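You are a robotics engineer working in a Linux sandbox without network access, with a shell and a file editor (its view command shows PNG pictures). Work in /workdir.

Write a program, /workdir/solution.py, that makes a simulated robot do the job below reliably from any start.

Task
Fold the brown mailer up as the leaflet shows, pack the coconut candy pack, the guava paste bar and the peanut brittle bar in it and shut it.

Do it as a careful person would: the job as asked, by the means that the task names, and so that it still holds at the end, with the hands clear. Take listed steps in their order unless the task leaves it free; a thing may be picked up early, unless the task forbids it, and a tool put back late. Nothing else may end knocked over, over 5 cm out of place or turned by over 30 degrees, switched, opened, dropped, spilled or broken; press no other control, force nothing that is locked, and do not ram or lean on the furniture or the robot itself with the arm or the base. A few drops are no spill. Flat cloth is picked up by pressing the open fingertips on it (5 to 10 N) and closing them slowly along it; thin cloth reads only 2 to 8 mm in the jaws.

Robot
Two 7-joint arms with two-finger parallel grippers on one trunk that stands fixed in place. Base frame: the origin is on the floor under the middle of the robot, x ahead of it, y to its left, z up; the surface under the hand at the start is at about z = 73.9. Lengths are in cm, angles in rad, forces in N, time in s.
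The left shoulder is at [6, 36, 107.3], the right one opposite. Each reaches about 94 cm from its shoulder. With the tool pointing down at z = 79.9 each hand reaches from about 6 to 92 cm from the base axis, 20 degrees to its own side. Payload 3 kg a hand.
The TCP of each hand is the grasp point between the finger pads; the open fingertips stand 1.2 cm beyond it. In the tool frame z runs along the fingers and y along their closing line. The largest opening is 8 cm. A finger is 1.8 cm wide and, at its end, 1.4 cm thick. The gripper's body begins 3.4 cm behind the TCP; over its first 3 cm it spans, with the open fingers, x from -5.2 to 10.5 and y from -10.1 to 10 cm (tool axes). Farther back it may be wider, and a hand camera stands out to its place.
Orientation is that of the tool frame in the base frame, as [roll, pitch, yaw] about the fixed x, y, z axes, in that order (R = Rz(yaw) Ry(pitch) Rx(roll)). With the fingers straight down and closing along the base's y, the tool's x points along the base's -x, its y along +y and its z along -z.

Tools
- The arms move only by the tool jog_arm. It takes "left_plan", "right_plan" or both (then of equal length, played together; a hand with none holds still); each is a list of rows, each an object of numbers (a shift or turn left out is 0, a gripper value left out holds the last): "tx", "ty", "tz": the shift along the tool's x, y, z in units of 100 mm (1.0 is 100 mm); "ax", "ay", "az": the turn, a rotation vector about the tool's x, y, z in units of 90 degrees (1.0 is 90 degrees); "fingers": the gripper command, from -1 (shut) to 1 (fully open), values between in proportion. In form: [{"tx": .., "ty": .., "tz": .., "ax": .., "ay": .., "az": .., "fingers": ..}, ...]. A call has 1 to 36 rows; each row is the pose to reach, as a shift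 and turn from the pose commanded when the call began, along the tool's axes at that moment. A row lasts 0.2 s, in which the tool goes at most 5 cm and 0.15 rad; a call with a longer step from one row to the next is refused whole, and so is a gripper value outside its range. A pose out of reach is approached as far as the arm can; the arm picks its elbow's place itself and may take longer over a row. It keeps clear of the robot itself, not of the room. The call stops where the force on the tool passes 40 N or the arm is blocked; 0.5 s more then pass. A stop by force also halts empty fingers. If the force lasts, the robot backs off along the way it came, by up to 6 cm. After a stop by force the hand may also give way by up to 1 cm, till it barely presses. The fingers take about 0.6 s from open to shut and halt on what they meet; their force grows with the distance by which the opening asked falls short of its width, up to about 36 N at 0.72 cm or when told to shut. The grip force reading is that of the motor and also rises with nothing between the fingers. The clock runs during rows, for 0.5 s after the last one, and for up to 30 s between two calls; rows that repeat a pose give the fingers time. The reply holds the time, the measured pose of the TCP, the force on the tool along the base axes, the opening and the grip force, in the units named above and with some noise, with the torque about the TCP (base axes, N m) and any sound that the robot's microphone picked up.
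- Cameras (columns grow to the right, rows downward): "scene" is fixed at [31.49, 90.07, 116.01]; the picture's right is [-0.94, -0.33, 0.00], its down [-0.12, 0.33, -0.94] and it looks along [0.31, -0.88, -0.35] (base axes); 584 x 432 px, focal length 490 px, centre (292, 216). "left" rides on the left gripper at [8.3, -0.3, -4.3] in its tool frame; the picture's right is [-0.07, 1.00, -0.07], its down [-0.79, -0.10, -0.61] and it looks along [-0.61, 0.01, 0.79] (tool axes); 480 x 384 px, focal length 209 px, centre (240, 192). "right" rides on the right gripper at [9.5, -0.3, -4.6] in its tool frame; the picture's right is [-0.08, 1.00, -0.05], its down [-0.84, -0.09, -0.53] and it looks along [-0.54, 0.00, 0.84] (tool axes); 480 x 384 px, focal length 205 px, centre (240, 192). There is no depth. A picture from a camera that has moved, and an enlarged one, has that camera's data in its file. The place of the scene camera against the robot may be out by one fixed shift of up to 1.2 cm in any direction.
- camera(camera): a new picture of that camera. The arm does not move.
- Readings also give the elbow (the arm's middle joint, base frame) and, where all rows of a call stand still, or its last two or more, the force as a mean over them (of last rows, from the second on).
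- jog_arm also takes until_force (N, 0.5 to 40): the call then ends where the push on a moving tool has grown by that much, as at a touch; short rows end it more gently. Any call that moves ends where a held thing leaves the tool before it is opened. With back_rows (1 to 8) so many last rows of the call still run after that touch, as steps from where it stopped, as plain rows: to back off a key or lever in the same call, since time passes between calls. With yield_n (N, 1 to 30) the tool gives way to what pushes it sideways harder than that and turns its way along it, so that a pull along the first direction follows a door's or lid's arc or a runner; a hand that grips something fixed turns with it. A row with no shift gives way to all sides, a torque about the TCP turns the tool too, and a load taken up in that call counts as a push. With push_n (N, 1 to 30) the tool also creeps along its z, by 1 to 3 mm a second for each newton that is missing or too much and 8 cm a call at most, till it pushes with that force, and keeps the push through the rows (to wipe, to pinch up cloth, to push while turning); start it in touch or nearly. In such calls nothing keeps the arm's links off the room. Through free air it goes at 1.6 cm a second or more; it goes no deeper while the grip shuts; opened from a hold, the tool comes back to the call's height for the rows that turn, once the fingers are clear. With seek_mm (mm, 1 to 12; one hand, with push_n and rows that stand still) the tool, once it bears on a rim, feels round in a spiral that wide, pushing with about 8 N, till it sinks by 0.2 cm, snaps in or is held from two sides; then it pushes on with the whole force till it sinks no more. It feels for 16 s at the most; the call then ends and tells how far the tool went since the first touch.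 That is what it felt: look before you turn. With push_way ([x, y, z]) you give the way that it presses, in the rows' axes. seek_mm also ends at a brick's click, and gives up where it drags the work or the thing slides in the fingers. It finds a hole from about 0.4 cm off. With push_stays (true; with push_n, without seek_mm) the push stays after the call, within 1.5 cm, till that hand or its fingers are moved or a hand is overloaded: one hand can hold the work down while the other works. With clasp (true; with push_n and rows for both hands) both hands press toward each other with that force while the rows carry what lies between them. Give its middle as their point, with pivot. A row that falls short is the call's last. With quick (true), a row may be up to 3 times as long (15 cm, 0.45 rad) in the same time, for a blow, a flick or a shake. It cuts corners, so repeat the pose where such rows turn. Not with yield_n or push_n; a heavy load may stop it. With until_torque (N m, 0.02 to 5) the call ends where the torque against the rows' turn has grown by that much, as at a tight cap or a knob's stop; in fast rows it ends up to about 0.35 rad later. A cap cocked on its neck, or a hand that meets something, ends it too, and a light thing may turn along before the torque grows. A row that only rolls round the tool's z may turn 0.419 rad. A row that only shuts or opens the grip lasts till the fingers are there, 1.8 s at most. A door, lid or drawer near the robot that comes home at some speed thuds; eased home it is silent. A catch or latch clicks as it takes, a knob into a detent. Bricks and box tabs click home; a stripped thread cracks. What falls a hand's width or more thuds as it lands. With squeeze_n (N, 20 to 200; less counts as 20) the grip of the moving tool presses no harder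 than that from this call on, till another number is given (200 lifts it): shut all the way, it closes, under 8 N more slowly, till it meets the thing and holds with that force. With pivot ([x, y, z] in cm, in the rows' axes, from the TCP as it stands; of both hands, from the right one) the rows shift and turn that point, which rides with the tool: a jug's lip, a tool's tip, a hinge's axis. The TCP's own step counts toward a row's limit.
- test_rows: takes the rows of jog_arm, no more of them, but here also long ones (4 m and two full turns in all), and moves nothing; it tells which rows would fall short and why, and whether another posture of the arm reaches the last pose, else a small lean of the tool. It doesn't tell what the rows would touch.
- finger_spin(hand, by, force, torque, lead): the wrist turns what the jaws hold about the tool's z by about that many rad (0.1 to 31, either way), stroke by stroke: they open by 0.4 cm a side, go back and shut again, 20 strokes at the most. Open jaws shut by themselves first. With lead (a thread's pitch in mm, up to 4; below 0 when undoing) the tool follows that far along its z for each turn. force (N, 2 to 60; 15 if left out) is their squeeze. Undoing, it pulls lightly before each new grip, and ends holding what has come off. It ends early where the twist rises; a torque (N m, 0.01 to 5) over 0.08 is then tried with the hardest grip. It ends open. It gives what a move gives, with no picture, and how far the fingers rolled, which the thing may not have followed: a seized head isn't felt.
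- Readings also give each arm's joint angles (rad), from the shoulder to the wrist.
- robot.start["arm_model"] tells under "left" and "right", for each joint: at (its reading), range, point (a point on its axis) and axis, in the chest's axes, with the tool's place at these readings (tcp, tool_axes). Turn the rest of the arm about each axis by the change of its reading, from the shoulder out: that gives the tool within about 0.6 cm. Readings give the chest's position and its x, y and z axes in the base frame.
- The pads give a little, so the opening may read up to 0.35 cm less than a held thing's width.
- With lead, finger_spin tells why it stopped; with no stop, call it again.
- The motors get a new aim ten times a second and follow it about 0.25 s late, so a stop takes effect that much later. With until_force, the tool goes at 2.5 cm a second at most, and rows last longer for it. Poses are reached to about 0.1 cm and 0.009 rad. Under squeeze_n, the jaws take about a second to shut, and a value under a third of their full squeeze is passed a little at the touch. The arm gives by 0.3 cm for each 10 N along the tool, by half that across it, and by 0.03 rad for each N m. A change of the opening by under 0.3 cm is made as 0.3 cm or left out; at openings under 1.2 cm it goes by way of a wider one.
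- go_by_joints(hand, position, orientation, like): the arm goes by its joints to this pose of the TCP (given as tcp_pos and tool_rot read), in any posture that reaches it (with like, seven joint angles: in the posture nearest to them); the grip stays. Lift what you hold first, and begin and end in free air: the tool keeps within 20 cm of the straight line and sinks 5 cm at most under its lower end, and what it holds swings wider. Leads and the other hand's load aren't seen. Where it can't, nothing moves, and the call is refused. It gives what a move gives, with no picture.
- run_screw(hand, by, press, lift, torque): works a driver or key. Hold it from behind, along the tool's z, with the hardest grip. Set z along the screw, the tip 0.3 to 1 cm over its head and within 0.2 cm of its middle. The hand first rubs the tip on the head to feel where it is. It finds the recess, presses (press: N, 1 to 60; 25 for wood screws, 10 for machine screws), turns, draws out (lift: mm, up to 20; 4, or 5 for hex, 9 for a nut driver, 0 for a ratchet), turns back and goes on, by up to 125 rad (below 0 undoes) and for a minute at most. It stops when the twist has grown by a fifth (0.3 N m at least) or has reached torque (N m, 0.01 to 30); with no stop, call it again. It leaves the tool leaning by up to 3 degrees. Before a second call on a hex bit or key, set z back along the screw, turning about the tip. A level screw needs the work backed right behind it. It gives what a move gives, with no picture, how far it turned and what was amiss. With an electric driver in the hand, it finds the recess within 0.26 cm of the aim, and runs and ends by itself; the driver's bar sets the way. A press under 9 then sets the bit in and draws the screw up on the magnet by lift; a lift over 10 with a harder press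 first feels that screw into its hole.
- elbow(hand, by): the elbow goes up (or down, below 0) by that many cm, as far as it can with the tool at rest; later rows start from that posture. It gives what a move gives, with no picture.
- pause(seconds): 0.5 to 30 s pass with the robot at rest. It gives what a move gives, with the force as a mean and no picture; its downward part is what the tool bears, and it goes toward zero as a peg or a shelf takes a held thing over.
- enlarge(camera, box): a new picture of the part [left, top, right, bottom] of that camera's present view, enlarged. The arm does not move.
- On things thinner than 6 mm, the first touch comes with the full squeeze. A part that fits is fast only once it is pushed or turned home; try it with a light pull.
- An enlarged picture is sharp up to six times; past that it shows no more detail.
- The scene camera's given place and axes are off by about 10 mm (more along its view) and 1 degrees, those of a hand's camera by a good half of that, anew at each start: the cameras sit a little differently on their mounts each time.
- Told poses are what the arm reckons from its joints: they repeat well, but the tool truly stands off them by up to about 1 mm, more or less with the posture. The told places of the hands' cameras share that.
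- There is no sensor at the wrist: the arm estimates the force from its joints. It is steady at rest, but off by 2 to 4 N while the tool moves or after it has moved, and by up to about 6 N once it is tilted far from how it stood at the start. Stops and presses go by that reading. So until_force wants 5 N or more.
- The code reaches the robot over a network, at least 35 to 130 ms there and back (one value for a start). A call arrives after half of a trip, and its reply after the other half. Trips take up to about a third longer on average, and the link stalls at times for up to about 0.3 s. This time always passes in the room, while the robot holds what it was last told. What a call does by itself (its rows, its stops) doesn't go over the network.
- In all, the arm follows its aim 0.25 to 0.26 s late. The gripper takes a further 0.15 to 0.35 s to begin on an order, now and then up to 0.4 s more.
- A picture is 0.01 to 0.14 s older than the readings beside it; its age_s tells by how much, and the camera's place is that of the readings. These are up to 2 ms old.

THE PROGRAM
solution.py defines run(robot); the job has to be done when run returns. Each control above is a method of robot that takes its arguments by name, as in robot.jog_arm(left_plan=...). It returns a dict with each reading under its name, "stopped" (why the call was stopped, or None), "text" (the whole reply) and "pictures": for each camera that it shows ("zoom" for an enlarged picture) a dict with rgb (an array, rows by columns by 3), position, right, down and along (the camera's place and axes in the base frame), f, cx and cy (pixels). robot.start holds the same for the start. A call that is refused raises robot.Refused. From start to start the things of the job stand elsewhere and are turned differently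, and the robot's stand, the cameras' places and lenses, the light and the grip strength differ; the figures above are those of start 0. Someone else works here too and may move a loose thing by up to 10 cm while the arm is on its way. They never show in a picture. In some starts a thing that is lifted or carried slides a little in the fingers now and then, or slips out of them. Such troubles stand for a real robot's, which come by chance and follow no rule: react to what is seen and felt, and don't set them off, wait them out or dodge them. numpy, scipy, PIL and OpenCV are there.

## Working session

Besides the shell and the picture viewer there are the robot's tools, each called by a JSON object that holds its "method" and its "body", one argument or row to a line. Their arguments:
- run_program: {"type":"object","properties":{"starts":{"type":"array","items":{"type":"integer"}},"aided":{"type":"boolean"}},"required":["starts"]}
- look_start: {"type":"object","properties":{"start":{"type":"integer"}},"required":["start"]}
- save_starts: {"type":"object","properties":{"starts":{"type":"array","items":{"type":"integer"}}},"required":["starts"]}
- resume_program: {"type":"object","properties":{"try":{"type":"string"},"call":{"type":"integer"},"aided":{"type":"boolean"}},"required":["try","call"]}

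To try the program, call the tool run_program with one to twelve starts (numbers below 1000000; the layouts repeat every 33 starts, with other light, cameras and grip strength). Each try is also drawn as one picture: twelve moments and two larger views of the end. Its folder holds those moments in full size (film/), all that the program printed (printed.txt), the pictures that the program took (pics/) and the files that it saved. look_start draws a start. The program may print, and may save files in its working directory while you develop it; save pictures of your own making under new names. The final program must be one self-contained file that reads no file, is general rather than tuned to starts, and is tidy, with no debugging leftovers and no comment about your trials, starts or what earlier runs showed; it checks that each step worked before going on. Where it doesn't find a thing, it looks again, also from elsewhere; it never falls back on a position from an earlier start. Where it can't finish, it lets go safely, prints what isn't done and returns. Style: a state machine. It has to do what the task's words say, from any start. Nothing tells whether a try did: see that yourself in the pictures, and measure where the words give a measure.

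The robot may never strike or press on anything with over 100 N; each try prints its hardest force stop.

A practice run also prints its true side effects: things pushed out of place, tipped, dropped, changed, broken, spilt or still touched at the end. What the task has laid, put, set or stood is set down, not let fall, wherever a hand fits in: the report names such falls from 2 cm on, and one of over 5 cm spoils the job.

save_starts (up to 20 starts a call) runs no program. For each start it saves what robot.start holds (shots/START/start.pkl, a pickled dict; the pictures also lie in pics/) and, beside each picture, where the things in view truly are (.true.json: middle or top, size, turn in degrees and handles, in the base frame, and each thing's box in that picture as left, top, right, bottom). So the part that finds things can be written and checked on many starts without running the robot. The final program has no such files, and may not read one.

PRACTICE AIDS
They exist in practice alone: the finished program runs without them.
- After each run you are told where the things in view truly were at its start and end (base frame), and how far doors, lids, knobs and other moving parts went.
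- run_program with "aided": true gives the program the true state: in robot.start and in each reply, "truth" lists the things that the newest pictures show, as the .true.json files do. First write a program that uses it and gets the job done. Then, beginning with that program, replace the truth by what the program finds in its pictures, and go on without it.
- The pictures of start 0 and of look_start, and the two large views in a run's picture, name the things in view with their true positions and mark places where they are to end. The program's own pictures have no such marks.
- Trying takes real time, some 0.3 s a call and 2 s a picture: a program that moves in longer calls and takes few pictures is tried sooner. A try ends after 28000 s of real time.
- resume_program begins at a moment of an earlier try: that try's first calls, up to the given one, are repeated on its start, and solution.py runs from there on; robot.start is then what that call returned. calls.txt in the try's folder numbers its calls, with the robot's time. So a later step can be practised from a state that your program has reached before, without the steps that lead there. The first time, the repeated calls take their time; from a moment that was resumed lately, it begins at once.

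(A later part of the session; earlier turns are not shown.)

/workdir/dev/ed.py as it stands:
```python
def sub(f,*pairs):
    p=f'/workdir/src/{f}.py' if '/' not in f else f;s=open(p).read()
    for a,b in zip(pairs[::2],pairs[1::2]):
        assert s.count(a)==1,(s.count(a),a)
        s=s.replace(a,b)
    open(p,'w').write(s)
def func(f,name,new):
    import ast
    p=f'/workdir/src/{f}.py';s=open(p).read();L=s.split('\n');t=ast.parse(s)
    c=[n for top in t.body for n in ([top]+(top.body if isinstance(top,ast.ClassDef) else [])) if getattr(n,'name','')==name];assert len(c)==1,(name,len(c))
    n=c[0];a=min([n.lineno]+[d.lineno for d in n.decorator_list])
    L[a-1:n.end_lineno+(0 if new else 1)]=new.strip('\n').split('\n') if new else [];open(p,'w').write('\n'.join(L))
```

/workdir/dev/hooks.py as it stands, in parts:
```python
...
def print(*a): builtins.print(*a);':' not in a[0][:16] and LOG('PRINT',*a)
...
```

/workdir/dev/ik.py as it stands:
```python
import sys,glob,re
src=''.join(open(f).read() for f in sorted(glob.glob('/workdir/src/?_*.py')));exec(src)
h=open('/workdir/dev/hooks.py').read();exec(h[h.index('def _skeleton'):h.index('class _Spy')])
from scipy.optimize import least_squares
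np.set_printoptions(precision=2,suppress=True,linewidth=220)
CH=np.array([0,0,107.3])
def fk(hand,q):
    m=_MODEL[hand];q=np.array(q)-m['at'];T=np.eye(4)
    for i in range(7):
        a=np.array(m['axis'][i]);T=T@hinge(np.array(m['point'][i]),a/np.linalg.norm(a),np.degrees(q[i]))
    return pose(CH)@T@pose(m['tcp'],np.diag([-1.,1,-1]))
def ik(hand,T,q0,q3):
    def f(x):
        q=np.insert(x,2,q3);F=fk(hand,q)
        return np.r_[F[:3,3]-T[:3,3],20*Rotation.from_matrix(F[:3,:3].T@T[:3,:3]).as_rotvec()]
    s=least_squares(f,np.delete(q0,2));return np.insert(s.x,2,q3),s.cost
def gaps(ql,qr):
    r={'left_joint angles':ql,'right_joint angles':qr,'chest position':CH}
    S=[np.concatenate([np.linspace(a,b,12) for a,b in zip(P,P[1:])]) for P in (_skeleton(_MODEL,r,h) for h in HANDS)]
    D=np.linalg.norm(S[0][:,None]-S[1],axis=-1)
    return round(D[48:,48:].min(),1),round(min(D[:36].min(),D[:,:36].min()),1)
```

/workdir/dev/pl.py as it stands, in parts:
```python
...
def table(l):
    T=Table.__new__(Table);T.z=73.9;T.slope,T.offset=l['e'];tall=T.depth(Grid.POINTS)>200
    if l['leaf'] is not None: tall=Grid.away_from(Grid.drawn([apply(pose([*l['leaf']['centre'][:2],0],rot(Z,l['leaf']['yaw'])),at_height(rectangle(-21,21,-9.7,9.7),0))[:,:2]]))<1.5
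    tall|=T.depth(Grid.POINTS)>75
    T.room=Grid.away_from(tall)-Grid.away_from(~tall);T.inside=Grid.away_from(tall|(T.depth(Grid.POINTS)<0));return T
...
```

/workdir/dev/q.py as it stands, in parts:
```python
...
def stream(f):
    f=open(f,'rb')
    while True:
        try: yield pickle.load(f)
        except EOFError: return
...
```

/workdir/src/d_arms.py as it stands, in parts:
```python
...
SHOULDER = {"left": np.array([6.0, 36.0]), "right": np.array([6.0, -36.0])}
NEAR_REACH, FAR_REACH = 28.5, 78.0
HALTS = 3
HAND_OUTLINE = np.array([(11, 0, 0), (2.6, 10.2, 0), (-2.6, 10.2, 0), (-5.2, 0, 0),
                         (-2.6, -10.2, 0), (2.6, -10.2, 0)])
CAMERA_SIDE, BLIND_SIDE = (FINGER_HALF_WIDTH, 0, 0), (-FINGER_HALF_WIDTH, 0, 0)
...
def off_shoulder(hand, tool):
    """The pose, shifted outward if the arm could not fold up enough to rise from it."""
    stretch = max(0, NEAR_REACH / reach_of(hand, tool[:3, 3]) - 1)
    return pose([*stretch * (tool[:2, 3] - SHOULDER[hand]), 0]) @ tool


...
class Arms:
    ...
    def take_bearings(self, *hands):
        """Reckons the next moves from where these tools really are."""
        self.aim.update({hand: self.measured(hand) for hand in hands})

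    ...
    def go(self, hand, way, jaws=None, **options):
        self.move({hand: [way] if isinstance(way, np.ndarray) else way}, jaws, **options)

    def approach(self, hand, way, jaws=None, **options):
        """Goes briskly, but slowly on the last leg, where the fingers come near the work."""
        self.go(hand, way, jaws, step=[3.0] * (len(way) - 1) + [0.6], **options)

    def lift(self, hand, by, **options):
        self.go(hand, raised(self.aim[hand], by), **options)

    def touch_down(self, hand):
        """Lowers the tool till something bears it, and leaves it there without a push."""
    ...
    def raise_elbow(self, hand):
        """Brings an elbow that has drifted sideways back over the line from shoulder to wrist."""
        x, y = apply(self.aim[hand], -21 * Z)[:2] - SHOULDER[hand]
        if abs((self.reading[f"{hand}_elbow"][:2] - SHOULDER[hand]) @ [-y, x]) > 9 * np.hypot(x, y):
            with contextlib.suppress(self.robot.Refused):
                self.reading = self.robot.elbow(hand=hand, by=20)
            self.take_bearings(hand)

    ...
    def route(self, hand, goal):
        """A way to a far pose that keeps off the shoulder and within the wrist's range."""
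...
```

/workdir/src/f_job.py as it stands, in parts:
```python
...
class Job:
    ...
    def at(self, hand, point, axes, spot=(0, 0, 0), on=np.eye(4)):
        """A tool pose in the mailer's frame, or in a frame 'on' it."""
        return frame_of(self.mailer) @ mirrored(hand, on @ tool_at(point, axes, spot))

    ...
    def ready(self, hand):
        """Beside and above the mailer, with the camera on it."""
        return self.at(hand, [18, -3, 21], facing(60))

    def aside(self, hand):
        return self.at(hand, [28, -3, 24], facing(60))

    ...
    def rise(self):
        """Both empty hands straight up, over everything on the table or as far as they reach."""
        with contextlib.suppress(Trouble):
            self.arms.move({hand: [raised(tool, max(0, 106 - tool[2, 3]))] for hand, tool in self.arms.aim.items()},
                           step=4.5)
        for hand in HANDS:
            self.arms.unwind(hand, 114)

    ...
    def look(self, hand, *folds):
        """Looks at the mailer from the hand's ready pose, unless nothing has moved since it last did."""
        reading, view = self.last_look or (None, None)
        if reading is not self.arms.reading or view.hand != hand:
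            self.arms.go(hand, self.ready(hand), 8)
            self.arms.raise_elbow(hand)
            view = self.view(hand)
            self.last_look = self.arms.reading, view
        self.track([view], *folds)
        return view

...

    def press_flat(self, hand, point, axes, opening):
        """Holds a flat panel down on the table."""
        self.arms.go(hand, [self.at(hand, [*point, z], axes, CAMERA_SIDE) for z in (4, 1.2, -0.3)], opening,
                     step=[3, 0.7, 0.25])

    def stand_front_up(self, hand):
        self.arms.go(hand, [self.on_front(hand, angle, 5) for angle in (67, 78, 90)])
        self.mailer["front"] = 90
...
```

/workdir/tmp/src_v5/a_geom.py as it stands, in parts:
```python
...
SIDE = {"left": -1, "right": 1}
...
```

```bash
cd /workdir && cp -r src tmp/src_v6 && python3 - <<'E'
import sys;sys.path.insert(0,'dev')
from ed import *
sub('d_arms','NEAR_REACH, FAR_REACH = 28.5, 78.0','NEAR_REACH, RISING_REACH, FAR_REACH = 28.5, 31.0, 78.0',
 'stretch = max(0, NEAR_REACH / reach_of','stretch = max(0, RISING_REACH / reach_of')
func('f_job','press_flat','''
    def press_flat(self, hand, point, axes, opening):
        """Holds a flat panel down on the table."""
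        self.arms.approach(hand, [self.at(hand, [*point, z], axes, CAMERA_SIDE) for z in (4, 0.6)], opening)
        self.arms.touch_down(hand)
        self.arms.lift(hand, -0.7, step=0.25)
''')
E
grep -n "fold_front_ear" runs/118_start93/detail.txt | cut -c1-220; grep -n "fold_ears" runs/118_start93/log.txt; ls runs/118_start93; grep -n "press_flat" runs/118_start*/detail.txt | cut -c1-200; ls tmp/*.py
```

```text
154:152 fold_front_ear L[-12.9  -8.3   5.1]F[-1 -1  1]w0.0 rF[-1  0  0] g23@4.9/4.9 q3:2.6,0.1 BW=90 [-0.08 -0.05 -0.0 -0.0]
155:153 fold_front_ear L[-9.9 -2.   5.1]F[2 0 2]w0.0 rF[ 1  1 -1] g20@4.9/4.9 q3:2.9,0.1 LFE=112 [0.02 0.02 -0.0 -0.5]
156:   ! 153 fold_front_ear {'left hand out of reach, approached as far as the arm can': 'row 13 (row 13: the arm would meet the other arm; short by 0.6 cm and 0.0 rad)'}
157:154 fold_front_ear L[-9.8 -2.   5.1]F[2 1 2]w0.0 rF[ 1  1 -2] g20@4.9/4.9 q3:2.9,0.1  [-0.01 0.02 -0.0 -0.4]
158:   ! 154 fold_front_ear {'left hand out of reach, approached as far as the arm can': 'row 1 (row 1: the arm would meet the other arm; short by 1.3 cm and 0.0 rad)'}
159:155 fold_front_ear L[-9.8 -2.   5.1]F[2 1 2]w0.0 rF[ 1  1 -1] g20@4.9/4.9 q3:2.9,0.1  [-0.01 0.02 -0.0 -0.4]
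160:   ! 155 fold_front_ear {'left hand out of reach, approached as far as the arm can': 'row 1 (row 1: the arm would meet the other arm; short by 2.1 cm and 0.0 rad)'}
161:156 fold_front_ear L[-9.8 -2.   5.1]F[2 1 2]w0.0 rF[ 1  1 -1] g20@4.9/4.9 q3:2.9,0.1  [-0.01 0.02 -0.0 -0.4]
162:   ! 156 fold_front_ear {'left hand out of reach, approached as far as the arm can': 'row 1 (row 1: the arm would meet the other arm; short by 2.8 cm and 0.0 rad)'}
163:   TROUBLE 156 fold_ears>fold_front_ear>go>move left hand out of reach, approached as far as the arm can: row 1 (row 1: the arm would meet the other arm; short by 2.8 cm and 0.0 rad) BW=90 LFE=113
174:165 fold_front_ear L[-12.7  -8.4   5.1]F[ 2  0 -1]w0.0 rF[1 0 0] g22@4.9/4.9 q3:0.1,0.1  [-0.07 0.01 -0.0 0.0]
175:166 fold_front_ear L[-7.1 -3.   5.1]F[-1 -1  0]w0.0 rF[ 3 -1  0] g17@4.9/4.9 q3:0.1,0.1 LFE=150 [-0.07 0.04 -0.0 -0.2 t1]
176:167 fold_front_ear lF[ 0 -1  0] rF[ 2 -1 -1] g17@4.9/4.9 q3:0.1,0.1  [-0.07 0.01 -0.0 0.0 t1]
177:168 fold_front_ear L[-12.5  -3.5  12. ]F[ 0  0 -2]w0.0 rF[-1  0  0] g23@4.9/4.9 q3:0.1,0.1 LFE=89 [-0.11 0.01 -0.0 0.0]
196:186 fold_front_ear lF[ 1 -2  2] R[12.8 -8.3  5.1]F[0 1 1]w0.0 g22@4.9/4.9 q3:0.7,0.1  [0.13 -0.05 -0.0 -0.1 t1]
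197:187 fold_front_ear lF[ 0 -2  1] R[ 7.2 -3.   5. ]F[ 1  0 -1]w0.0 g17@4.9/4.9 q3:0.7,0.1 FW=88 RFE=149 [0.14 -0.01 0.1 -0.1 t1]
198:188 fold_front_ear lF[ 0 -2  1] rF[ 1  0 -1] g17@4.9/4.9 q3:0.7,0.1  [0.14 -0.03 0.1 -0.0 t1]
199:189 fold_front_ear lF[2 0 0] R[12.5 -3.6 12. ]F[ 1  1 -3]w0.0 g23@4.9/4.9 q3:0.7,0.2 RFE=87 [0.15 -0.04 0.1 -0.1 t1]
32:fold_ears #148 t274  [-0.01 0.11 -0.0 -0.3] 
39:   TROUBLE 156 fold_ears>fold_front_ear>go>move left hand out of reach, approached as far as the arm can: row 1 (row 1: the arm would meet the other arm; short by 2.8 cm and 0.0 rad) BW=90 LFE=113
41:fold_ears #162 t302 LFE=67 [-0.10 -0.07 -0.0 -0.0] 
44:fold_ears #178 t361  [-0.04 -0.05 -0.0 -0.3 t1] {'gap': (16.8, 166)}
calls.txt
detail.txt
film
film.png
log.txt
pics
printed.txt
readings.pkl
shots.pkl
solution.py
state0.pkl
state10.pkl
state104.pkl
state109.pkl
state118.pkl
state132.pkl
state148.pkl
state156.pkl
state162.pkl
state178.pkl
state199.pkl
state222.pkl
state250.pkl
state26.pkl
state260.pkl
state282.pkl
state30.pkl
state302.pkl
state321.pkl
state324.pkl
state344.pkl
state369.pkl
state388.pkl
state405.pkl
state43.pkl
state47.pkl
state60.pkl
state64.pkl
state77.pkl
state81.pkl
state89.pkl
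runs/118_start67/detail.txt:54:58 press_flat lF[ 0  0 -2] R[2.1 4.  0.6]F[ 1 -5 10]w7.98 g18@4.5/2.9 q3:-0.3,0.1  [-0.21 -0.08 -0.1 -0.4]
runs/118_start67/detail.txt:94:92 press_flat lF[-2  0  1] R[2.1 3.9 0.6]F[ 0 -5 17]w7.95 g18@4.5/2.9 q3:-0.5,0.4  [-0.21 -0.11 -0.1 -0.3]
runs/118_start67/detail.txt:104:draw_to_work #101 t183 BW=4 FW=85 [-0.40 0.05 0.4 -0.2 t4] {'press_flat': 17, 'lift_front': 17, 'pinch': 16}
runs/118_start67/detail.txt:126:119 press_flat lF[0 1 2] R[21.1 -0.   0.5]F[ 0 -8 19]w5.94 g30@4.2/2.9 q3:0.1,0.4  [-0.21 0.00 -0.1 -0.4]
runs/118_start67/detail.txt:139:take_front #131 t265  [-0.18 -0.15 -0.1 -0.4] {'press_flat': 20, 'crease_back': 30, 'let_go': 19, 'look': 19}
runs/118_start77/detail.txt:70:76 press_flat lF[0 1 0] R[2.2 4.  0.6]F[ 3 -2 13]w7.97 g18@4.5/2.9 q3:-0.2,0.8  [-0.04 -0.03 -0.1 -0.2]
runs/118_start77/detail.txt:102:102 press_flat lF[2 3 2] R[21.2  0.1  0.5]F[ 0 -3 18]w5.94 g27@4.2/2.9 q3:0.1,0.3  [0.07 -0.02 -0.1 -0.1]
runs/118_start77/detail.txt:117:take_front #115 t225  [-0.00 -0.13 -0.1 -0.4] {'press_flat': 18, 'crease_back': 33, 'let_go': 17, 'look': 19}
runs/118_start84/detail.txt:68:72 press_flat lF[2 1 0] R[2.3 4.  0.5]F[ 0 -1 18]w7.95 g19@4.5/2.9 q3:0.1,-2.2  [-0.07 0.07 -0.0 -0.0]
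runs/118_start84/detail.txt:78:draw_to_work #81 t143 BW=2 FW=86 [-0.37 0.41 0.4 0.4 t3] {'press_flat': 18, 'lift_front': 17, 'pinch': 17}
runs/118_start84/detail.txt:106:103 press_flat lF[2 2 2] R[21.   0.1  0.5]F[ 0 -3 19]w5.97 g27@4.2/2.9 q3:0.3,-0.5  [-0.12 0.08 -0.0 -0.2]
runs/118_start84/detail.txt:119:take_front #115 t230  [-0.05 0.06 -0.0 -0.2] {'press_flat': 19, 'crease_back': 31, 'let_go': 22, 'look': 22}
runs/118_start85/detail.txt:80:80 press_flat L[-2.3  4.   0.7]F[-1 -4 15]w7.97 rF[ 1  0 -2] g18@2.9/4.5 q3:0.2,-0.3  [-0.08 -0.10 -0.0 0.3]
runs/118_start85/detail.txt:90:draw_to_work #89 t164 FW=89 RBE=1 [0.56 0.27 -0.0 0.1] {'press_flat': 16}
runs/118_start85/detail.txt:111:106 press_flat L[-21.1   0.    0.5]F[-1 -3 15]w6.02 rF[0 0 1] g30@2.9/4.3 q3:0.2,0.1  [-0.08 -0.23 -0.0 0.1]
runs/118_start85/detail.txt:124:take_front #118 t245  [-0.05 -0.04 -0.0 0.5] {'press_flat': 15, 'let_go': 15, 'crease_back': 27, 'look': 15}
runs/118_start89/detail.txt:55:59 press_flat lF[-1 -2  1] R[2.1 4.  0.6]F[-3 -6 24]w7.99 g18@4.4/2.9 q3:0.3,0.2  [-0.09 0.07 -0.0 -0.0]
runs/118_start89/detail.txt:65:draw_to_work #68 t115 BW=2 FW=86 [-0.17 0.29 0.3 0.2 t3] {'press_flat': 25, 'lift_front': 21, 'pinch': 21}
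runs/118_start89/detail.txt:88:87 press_flat lF[ 3 -2 -1] R[21.2 -0.1  0.5]F[-4 -4 19]w5.99 g28@4.2/2.9 q3:0.4,0.5  [-0.06 -0.06 -0.0 0.2]
runs/118_start89/detail.txt:101:take_front #99 t200  [0.03 0.01 -0.0 -0.1] {'press_flat': 20, 'crease_back': 30, 'let_go': 20, 'look': 19}
runs/118_start93/detail.txt:87:95 press_flat lF[-1  1  0] R[2.1 4.1 0.7]F[ 1 -4 14]w7.98 g21@4.6/2.9 q3:0.1,0.6  [0.09 -0.01 -0.0 -0.2]
runs/118_start93/detail.txt:97:draw_to_work #104 t164 FW=88 LOW=1 [-0.20 0.14 0.2 -0.3 t1] {'press_flat': 14, 'lift_front': 15, 'pinch': 14}
runs/118_start93/detail.txt:118:120 press_flat lF[ 2  1 -1] R[21.1 -0.   0.5]F[ 1 -3 18]w6.02 g29@4.2/2.9 q3:0.4,0.3  [0.07 -0.11 -0.0 -0.1]
runs/118_start93/detail.txt:131:take_front #132 t245  [-0.04 -0.01 -0.0 -0.2] {'press_flat': 18, 'crease_back': 28, 'let_go': 19, 'look': 17}
runs/118_start96/detail.txt:85:93 press_flat L[-2.2  4.   0.6]F[-1 -2 14]w8.0 rF[0 1 0] g18@2.9/4.5 q3:0.3,0.6  [0.07 0.05 -0.1 0.1]
runs/118_start96/detail.txt:94:recover #100 t159  [-0.22 1.17 -0.1 5.1] {'press_flat': 15}
runs/118_start96/detail.txt:116:122 press_flat L[-2.2  4.   0.6]F[-2 -3 17]w7.99 rF[1 1 0] g18@2.9/4.5 q3:0.6,-0.6  [0.03 -0.00 -0.1 0.0]
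runs/118_start96/detail.txt:126:draw_to_work #131 t215 BW=4 FW=85 [0.19 0.26 0.4 -0.2 t4] {'press_flat': 17, 'lift_front': 17, 'pinch': 17}
runs/118_start96/detail.txt:151:152 press_flat L[-21.2   0.1   0.5]F[-1 -2 17]w6.02 rF[0 2 3] g31@4.9/4.9 q3:0.5,-0.0  [0.01 0.01 0.0 -0.0]
runs/118_start96/detail.txt:164:take_front #164 t303  [0.12 -0.01 0.0 0.3] {'press_flat': 17, 'crease_back': 31, 'let_go': 17, 'look': 18}
tmp/e.py
tmp/patch.py
tmp/t1.py
tmp/t2.py
tmp/t3.py
tmp/t4.py
tmp/x1.py
tmp/x2.py
tmp/x3.py
tmp/x4.py
```

```bash
cd /workdir && grep -n "fold_front_ear" runs/118_start96/detail.txt | cut -c1-200 | head -20; python3 dev/q.py 128 157 118_start93 | cut -c1-170; cat dev/q.py dev/sw.py
```

```text
187:184 fold_front_ear lF[0 0 1] R[12.8 -8.3  5. ]F[1 1 0]w0.0 g23@4.9/4.9 q3:0.6,2.5 BW=91 [0.07 -0.04 0.0 0.0]
188:185 fold_front_ear lF[-2 -1  1] R[ 8.6 -2.2  5.1]F[ 2  0 -1]w0.0 g19@4.9/4.9 q3:0.6,2.8 RFE=129 [0.06 -0.03 0.0 0.2]
189:   ! 185 fold_front_ear {'right hand out of reach, approached as far as the arm can': 'row 15 (row 15: the arm would meet the other arm; short by 0.8 cm and 0.0 rad)'}
190:186 fold_front_ear lF[-2 -1  1] R[ 8.6 -2.2  5.1]F[ 2  1 -1]w0.0 g19@4.9/4.9 q3:0.6,2.8  [0.06 -0.03 0.0 0.2]
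191:   ! 186 fold_front_ear {'right hand out of reach, approached as far as the arm can': 'row 1 (row 1: the arm would meet the other arm; short by 1.6 cm and 0.0 rad)'}
192:187 fold_front_ear lF[-2 -1  1] R[ 8.6 -2.2  5.1]F[2 1 0]w0.0 g19@4.9/4.9 q3:0.6,2.8  [0.06 -0.03 0.0 0.2]
193:   ! 187 fold_front_ear {'right hand out of reach, approached as far as the arm can': 'row 1 (row 1: the arm would meet the other arm; short by 1.6 cm and 0.0 rad)'}
194:188 fold_front_ear lF[-2 -1  1] R[ 8.6 -2.2  5.1]F[1 1 0]w0.0 g19@4.9/4.9 q3:0.6,2.8  [0.07 -0.01 0.0 0.1]
195:   ! 188 fold_front_ear {'right hand out of reach, approached as far as the arm can': 'row 1 (row 1: the arm would meet the other arm; short by 1.6 cm and 0.0 rad)'}
196:   TROUBLE 188 fold_ears>fold_front_ear>go>move right hand out of reach, approached as far as the arm can: row 1 (row 1: the arm would meet the other arm; short by 1.6 cm and 0.0 rad) BW=91 RFE=12
207:197 fold_front_ear lF[-1 -1  0] R[12.9 -8.4  5.1]F[ 0  0 -1]w0.0 g23@4.9/4.9 q3:0.6,0.1  [0.06 0.01 0.0 0.1]
208:198 fold_front_ear lF[-2  0  2] R[ 7.3 -3.1  5.1]F[ 1  1 -1]w0.0 g17@4.9/4.9 q3:0.6,0.1 RFE=150 [0.05 -0.00 0.0 0.2]
209:199 fold_front_ear lF[-1 -1  2] rF[1 1 0] g17@4.9/4.9 q3:0.6,0.1  [0.09 -0.05 0.0 -0.3]
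210:200 fold_front_ear lF[-1 -2  2] R[12.6 -3.7 12.1]F[-1  1  0]w0.0 g24@4.9/4.9 q3:0.6,0.1 RFE=88 [0.05 0.02 0.0 0.0]
229:218 fold_front_ear L[-12.7  -8.3   5.1]F[-1 -1  0]w0.0 rF[-1  0  1] g22@4.9/4.9 q3:0.4,-0.1  [-0.12 -0.04 0.0 -0.1]
230:219 fold_front_ear L[-7.1 -2.9  5.1]F[-1 -1  0]w0.0 rF[1 1 1] g17@4.9/4.9 q3:0.4,-0.1 LFE=150 [-0.06 -0.02 0.0 -0.3]
231:220 fold_front_ear lF[-1 -1  0] rF[1 1 1] g17@4.9/4.9 q3:0.4,-0.1  [-0.11 -0.04 0.0 -0.1]
232:221 fold_front_ear L[-12.5  -3.5  12. ]F[-3  0  0]w0.0 rF[-1  2  1] g23@4.9/4.9 q3:0.5,-0.1 LFE=87 [-0.11 -0.04 0.0 -0.1]
128 crease_bac [ 0.62  0.54  0.08  2.22 -0.11  0.38 -2.34] [ 25.  22. 130.] [ 0.08  0.45  0.28  2.53  0.97  0.15 -2.21] [ 27. -32. 132.]
129 crease_bac [ 0.43  0.38  0.18  1.79  0.06  1.15 -2.57] [ 23.  26. 134.] [ 0.08  0.45  0.28  2.53  0.97  0.15 -2.21] [ 27. -32. 132.]
130 crease_bac [ 0.31 -0.19  0.07  2.39  0.03  0.94 -1.73] [  8.  35. 140.] [ 0.07  0.45  0.28  2.53  0.97  0.15 -2.21] [ 27. -32. 132.]
131 look [ 0.26 -0.19  0.23  2.62  0.07  0.71 -0.61] [  7.  34. 140.] [ 0.07  0.45  0.28  2.53  0.97  0.15 -2.21] [ 27. -32. 132.]
133 take_front [ 0.74  0.36  0.05  2.52 -1.89  0.4   1.05] [ 20.  23. 134.] [ 0.07  0.45  0.28  2.53  0.97  0.15 -2.21] [ 27. -32. 132.]
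134 take_front [ 0.75  0.34  0.05  2.52 -1.93  0.47  1.1 ] [ 19.  23. 134.] [ 0.07  0.45  0.28  2.53  0.97  0.15 -2.21] [ 27. -32. 132.]
135 pinch [ 0.75  0.35  0.05  2.52 -1.95  0.47  1.1 ] [ 19.  23. 134.] [ 0.07  0.45  0.28  2.53  0.97  0.15 -2.21] [ 27. -32. 132.]
136 pinch [ 0.75  0.34  0.05  2.53 -1.94  0.48  1.1 ] [ 19.  23. 134.] [ 0.07  0.45  0.28  2.53  0.97  0.15 -2.21] [ 27. -32. 132.]
137 take_front [ 0.75  0.34  0.05  2.53 -1.94  0.48  1.1 ] [ 19.  23. 134.] [ 0.39 -0.13 -0.13  2.8  -0.04  0.46 -0.74] [ 10. -35. 140.]
138 stand_fron [ 0.17  0.38  0.46  2.5  -0.51  0.34 -0.47] [ 24.  29. 134.] [ 0.39 -0.12 -0.12  2.8  -0.04  0.46 -0.74] [ 10. -35. 140.]
139 set_down [ 0.18  0.39  0.45  2.5  -0.53  0.33 -0.46] [ 24.  29. 134.] [ 0.39 -0.12 -0.12  2.8  -0.04  0.46 -0.74] [ 10. -35. 140.]
140 set_down [ 0.18  0.39  0.45  2.5  -0.53  0.34 -0.46] [ 24.  29. 134.] [ 0.39 -0.12 -0.12  2.8  -0.04  0.46 -0.74] [ 10. -35. 140.]
141 set_down [ 0.18  0.39  0.45  2.5  -0.52  0.34 -0.46] [ 24.  29. 134.] [ 0.39 -0.12 -0.12  2.8  -0.04  0.46 -0.74] [ 10. -35. 140.]
142 look [ 0.18  0.38  0.45  2.5  -0.53  0.34 -0.46] [ 24.  29. 134.] [ 0.45 -0.24 -0.04  2.68 -0.02  0.7  -0.62] [  7. -36. 140.]
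144 pinch_rim [ 0.18  0.38  0.45  2.5  -0.52  0.34 -0.46] [ 24.  29. 134.] [ 0.61  0.32  0.12  2.53  1.36  0.25 -2.18] [ 20. -25. 135.]
145 pinch [ 0.18  0.38  0.45  2.5  -0.53  0.34 -0.46] [ 24.  29. 134.] [ 0.61  0.31  0.12  2.53  1.36  0.25 -2.18] [ 20. -25. 135.]
146 pinch [ 0.18  0.39  0.45  2.5  -0.52  0.34 -0.46] [ 24.  29. 134.] [ 0.61  0.31  0.12  2.53  1.37  0.24 -2.19] [ 20. -25. 135.]
147 let_go [ 0.18  0.39  0.45  2.5  -0.53  0.34 -0.46] [ 24.  29. 134.] [ 0.61  0.31  0.12  2.53  1.37  0.24 -2.19] [ 20. -25. 135.]
148 free [-1.56  0.27  2.01  2.76 -0.48  0.56 -0.43] [ 14.  41. 139.] [ 0.61  0.31  0.12  2.53  1.37  0.24 -2.19] [ 20. -25. 135.]
149 look [-1.66  0.36  2.12  2.62 -0.44  0.76 -0.22] [ 12.  44. 138.] [ 0.61  0.31  0.12  2.53  1.37  0.24 -2.19] [ 20. -25. 135.]
150 look [-1.8   0.3   2.26  2.62 -0.34  0.74 -0.3 ] [ 11.  41. 139.] [ 0.61  0.31  0.12  2.53  1.37  0.24 -2.19] [ 20. -25. 135.]
152 fold_front [-1.74 -0.32  2.55  2.65  0.67  0.29  0.61] [ 13.  21. 135.] [ 0.61  0.31  0.12  2.53  1.37  0.24 -2.19] [ 20. -25. 135.]
153 fold_front [-2.17 -0.38  2.86  2.46  0.32  0.34  0.83] [ 19.  22. 134.] [ 0.61  0.32  0.12  2.53  1.37  0.24 -2.19] [ 20. -25. 135.]
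154 fold_front [-2.17 -0.38  2.86  2.46  0.32  0.34  0.83] [ 19.  22. 134.] [ 0.61  0.31  0.12  2.53  1.37  0.24 -2.19] [ 20. -25. 135.]
155 fold_front [-2.17 -0.38  2.86  2.46  0.32  0.34  0.83] [ 19.  22. 134.] [ 0.61  0.31  0.12  2.53  1.37  0.24 -2.19] [ 20. -25. 135.]
156 fold_front [-2.17 -0.38  2.86  2.46  0.32  0.34  0.83] [ 19.  22. 134.] [ 0.61  0.31  0.12  2.53  1.37  0.24 -2.19] [ 20. -25. 135.]
157 let_go [-2.17 -0.38  2.85  2.46  0.32  0.34  0.83] [ 19.  22. 134.] [ 0.61  0.31  0.12  2.53  1.37  0.24 -2.19] [ 20. -25. 135.]
import pickle,sys,glob,numpy as np
np.set_printoptions(precision=2,suppress=True,linewidth=200)
def stream(f):
    f=open(f,'rb')
    while True:
        try: yield pickle.load(f)
        except EOFError: return
def rundir(r=None):
    return sorted(glob.glob(f'/workdir/runs/{r or ""}*'))[-1]
if __name__=='__main__':
    a,b=int(sys.argv[1]),int(sys.argv[2])
    for n,fn,r,m in stream(rundir(sys.argv[3] if len(sys.argv)>3 else None)+'/readings.pkl'):
        if a<=n<=b: print(n,fn[:10],*[np.array(r[h+k]).round(d) for h in('left','right') for k,d in(('_joint angles',2),('_elbow',0))])
exec(open('/workdir/dev/ik.py').read())
import pickle
def load(run):
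    f=open(glob.glob(f'/workdir/runs/{run}*/readings.pkl')[0],'rb');R={}
    while 1:
        try: n,fn,r,m=pickle.load(f);R[n]=(fn,r,m)
        except EOFError: return R
def swing(r,h):
    P=_skeleton(_MODEL,r,h);S,E,W=P[0],P[2],P[3]
    a=np.cross(Z,W-S);a/=np.linalg.norm(a);return (E-S)@a*SIDE[h]
if __name__=='__main__':
  for run in sys.argv[1:]:
    last=None;o=[]
    for n,(fn,r,m) in load(run).items():
        s=np.array([swing(r,h) for h in HANDS]);g=gaps(r['left_joint angles'],r['right_joint angles'])[1]
        if last is None or abs(s-last).max()>5 or (g<21 and g<lg-1): o.append(f'{n}{fn[:9]}({s[0]:.0f},{s[1]:.0f}'+(f' g{g:.0f})' if g<24 else ')'));last=s
        lg=g
    print(run,' '.join(o))
```

```bash
cd /workdir && cat > tmp/t5.py <<'E'
import sys,glob;sys.path.insert(0,'dev')
from q import *
for d in sorted(glob.glob('runs/11[0-9]_*')):
    try: L=[(n,fn,r) for n,fn,r,m in stream(d+'/readings.pkl')]
    except Exception: continue
    o=[]
    for n,fn,r in L:
        if fn=='look':
            for h in ('left','right'):
                q=r[h+'_joint angles']
                if abs(q[2])>1.0 or abs(q[4])>2.7 or q[5]<-.2: o.append(f'{n}{h[0]}({q[2]:.1f},{q[4]:.1f},{q[5]:.1f})z{r[h+"_tcp_pos"][2]:.0f}')
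    print(d[5:],' '.join(o)[:400])
E
python3 tmp/t5.py
```

```text
110_start86 
111_start86 135r(-2.2,-0.6,0.0)z79 149r(-2.2,-0.6,0.0)z79 212r(-2.1,-0.2,0.0)z79 233r(-2.1,-0.3,0.0)z79 243r(-2.1,-0.3,0.0)z79 326l(2.1,-0.2,0.7)z95 333l(2.5,1.3,0.4)z79 351l(2.5,1.3,0.4)z79 363l(1.4,0.5,0.8)z95 369l(1.5,0.9,1.0)z95 386l(1.5,0.9,1.0)z95
112_start75 87r(1.1,0.6,0.8)z96 150r(-1.7,0.8,0.9)z96 168r(-1.7,0.6,0.9)z96 182r(-1.7,0.4,0.8)z96 232r(-1.2,-0.2,0.8)z96 264r(-1.2,-0.2,0.7)z96 269r(-1.2,-0.2,0.8)z96 295r(-1.0,0.1,0.8)z96 298l(1.1,0.0,0.7)z96 298r(-1.1,-0.3,0.8)z99 314r(-1.1,-0.3,0.8)z99 317r(-1.0,0.0,0.8)z96 366l(2.1,-0.4,0.8)z96 384l(1.3,0.7,0.9)z96 388l(1.3,0.7,0.9)z96 396l(1.3,0.7,0.9)z96 402l(1.3,0.8,1.0)z96 419l(1.3,0.8,1.0)z96 419r(-1
112_start79 113l(1.1,0.4,0.8)z96 127l(2.2,-0.3,0.8)z96 134l(2.5,1.6,0.4)z80 149l(2.5,1.6,0.4)z80 172l(2.5,1.6,0.4)z80 172r(2.0,-1.0,1.2)z96 179l(1.3,0.5,0.8)z96 202l(1.4,0.7,0.9)z96 212l(1.4,0.7,0.9)z96 217l(1.0,0.7,1.0)z99 217r(2.3,-0.6,0.9)z96 235l(1.0,0.7,1.0)z99 235r(2.3,-0.7,0.9)z96 238l(1.0,0.7,1.0)z99 238r(2.3,-0.7,0.9)z96 254l(1.0,0.7,1.0)z99 254r(2.2,-0.7,0.9)z96 257l(1.4,0.7,0.9)z96 257r(2.2,-0.8,1.
112_start82 110l(2.2,-0.6,0.8)z96 124l(2.1,-0.7,0.9)z95 153r(2.2,-0.8,1.0)z96 175r(2.1,-0.9,1.1)z95 182r(0.8,-0.3,-0.2)z79 203r(0.8,-0.3,-0.2)z79 213r(0.8,-0.3,-0.2)z79 218r(1.0,0.9,1.1)z95 235r(1.0,0.9,1.1)z95 238r(1.0,0.9,1.1)z95 254r(2.3,-0.7,0.9)z95 257r(2.3,-0.8,1.2)z98 273r(2.3,-0.8,1.2)z98 275r(2.3,-0.7,0.9)z95 282r(0.8,-0.2,-0.2)z79 300r(0.8,-0.2,-0.2)z79 307r(-1.5,-2.8,-0.6)z90 308r(-1.5,-2.8,-0.6)z9
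113_start75 
114_start75 91r(1.1,0.6,0.8)z96 134l(1.8,-0.2,0.8)z96 159l(1.0,0.1,0.7)z96
115_start72 108r(2.5,-0.5,0.9)z96 163r(-2.0,0.7,-0.2)z80 177l(2.2,-0.7,1.0)z96 177r(-2.0,0.7,-0.2)z80 227l(2.2,-0.7,1.0)z96 227r(-2.1,0.3,-0.2)z80 249r(-2.1,0.4,-0.2)z80 259r(-2.1,0.4,-0.2)z80 349l(1.1,0.8,-0.2)z80 367l(1.0,0.8,-0.2)z80 371l(2.5,-0.6,1.0)z99 379l(2.4,-0.5,0.8)z96 379r(-1.9,1.7,0.4)z83 385l(2.4,-0.5,0.8)z96 385r(-1.9,1.7,0.4)z83 402r(-1.2,1.2,0.5)z90
115_start74 150l(2.1,-0.5,0.8)z96 164l(1.2,0.7,0.9)z96 214l(2.2,-0.4,0.8)z97 367l(1.0,0.5,0.8)z96 373l(1.0,0.5,0.8)z97 392r(-1.1,1.2,0.9)z90
115_start80 96l(2.1,-0.7,0.9)z95 110l(2.1,-0.8,1.0)z96 161l(2.1,-0.8,0.9)z95 229r(-1.3,-0.9,1.0)z95 232r(-1.2,-0.9,1.2)z98
115_start96 73r(2.5,-0.4,0.9)z97 82r(1.2,1.0,1.3)z97 96r(2.1,1.7,0.8)z77 107r(1.1,0.9,1.2)z97 114r(1.9,1.7,0.8)z81 128r(1.9,1.7,0.8)z81 135r(1.1,0.9,1.2)z97 149r(2.3,-0.6,0.9)z97 171l(1.0,0.9,-0.1)z81 178l(1.0,0.8,1.0)z97 178r(1.1,1.1,-0.1)z81 194r(1.1,1.1,-0.1)z81 213r(1.1,1.1,-0.1)z81 223r(1.1,1.1,-0.1)z81
116_start96 173l(1.0,0.9,-0.1)z81 182l(1.0,0.8,1.0)z97 182r(1.1,1.1,-0.1)z81 205r(1.1,1.2,-0.1)z81
118_start67 
118_start77 133l(1.1,0.8,1.0)z96 201l(1.1,0.8,1.0)z96 344l(1.0,1.0,-0.1)z80 356l(1.1,0.8,1.0)z96
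118_start80 
118_start84 87r(-2.1,0.6,0.9)z97 88r(-2.4,0.3,0.8)z97 132l(1.1,0.7,0.9)z97
118_start85 202r(1.1,0.5,0.8)z97
118_start89 116l(2.2,-0.6,0.8)z95 117l(2.7,-0.2,0.7)z95 131l(2.2,-0.6,0.8)z95 132l(2.5,-0.4,0.8)z95 181l(2.2,-0.6,0.8)z95 182l(2.6,-0.3,0.7)z95 335l(1.0,0.7,0.9)z95
118_start93 116r(1.2,0.7,0.9)z95 149l(2.1,-0.4,0.8)z95 150l(2.3,-0.3,0.7)z95 300l(1.0,0.4,0.8)z95 380l(1.2,0.6,0.8)z95
118_start96 174r(1.0,-1.0,0.5)z81 181r(2.1,-0.7,0.9)z97 182r(2.5,-0.3,0.8)z97
```

```bash
cd /workdir && python3 - <<'E'
import sys;sys.path.insert(0,'dev')
from ed import *
func('d_arms','unwind','''
    def unwind(self, hand, slack=0.7):
        """Takes an arm whose wrist has flipped or whose shoulder has wound up back to a posture like its first.

        Tells whether it had to.
        """
        joints = self.reading[f"{hand}_joint angles"]
        if abs(joints[2]) < slack and abs(joints[4]) < 2.7 and joints[5] > -0.2:
            return False
        with contextlib.suppress(Trouble):
            self.lift(hand, max(0, FREE_AIR - self.aim[hand][2, 3]), step=4.5)
        with contextlib.suppress(self.robot.Refused):
            self.reading = self.robot.go_by_joints(
                hand=hand, position=[42, -30 * SIDE[hand], FREE_AIR], orientation=[np.pi, 0, np.pi],
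                like=[0, -0.3, 0, 2.3, 0, 1.1, 0])
        self.take_bearings(hand)
        return True
''')
sub('d_arms','HALTS = 3\n','FREE_AIR = 114.0\nHALTS = 3\n')
s=open('src/f_job.py').read().replace('self.arms.unwind(hand, 114)','self.arms.unwind(hand)');open('src/f_job.py','w').write(s)
sub('f_job','''            self.arms.go(hand, self.ready(hand), 8)
            self.arms.raise_elbow(hand)
''','''            self.arms.go(hand, self.ready(hand), 8)
            if self.arms.unwind(hand, slack=1.6):
                self.arms.go(hand, self.arms.route(hand, self.aside(hand)) + [self.ready(hand)])
            self.arms.raise_elbow(hand)
''')
E
python3 dev/build.py
```

```text
(no output)
```

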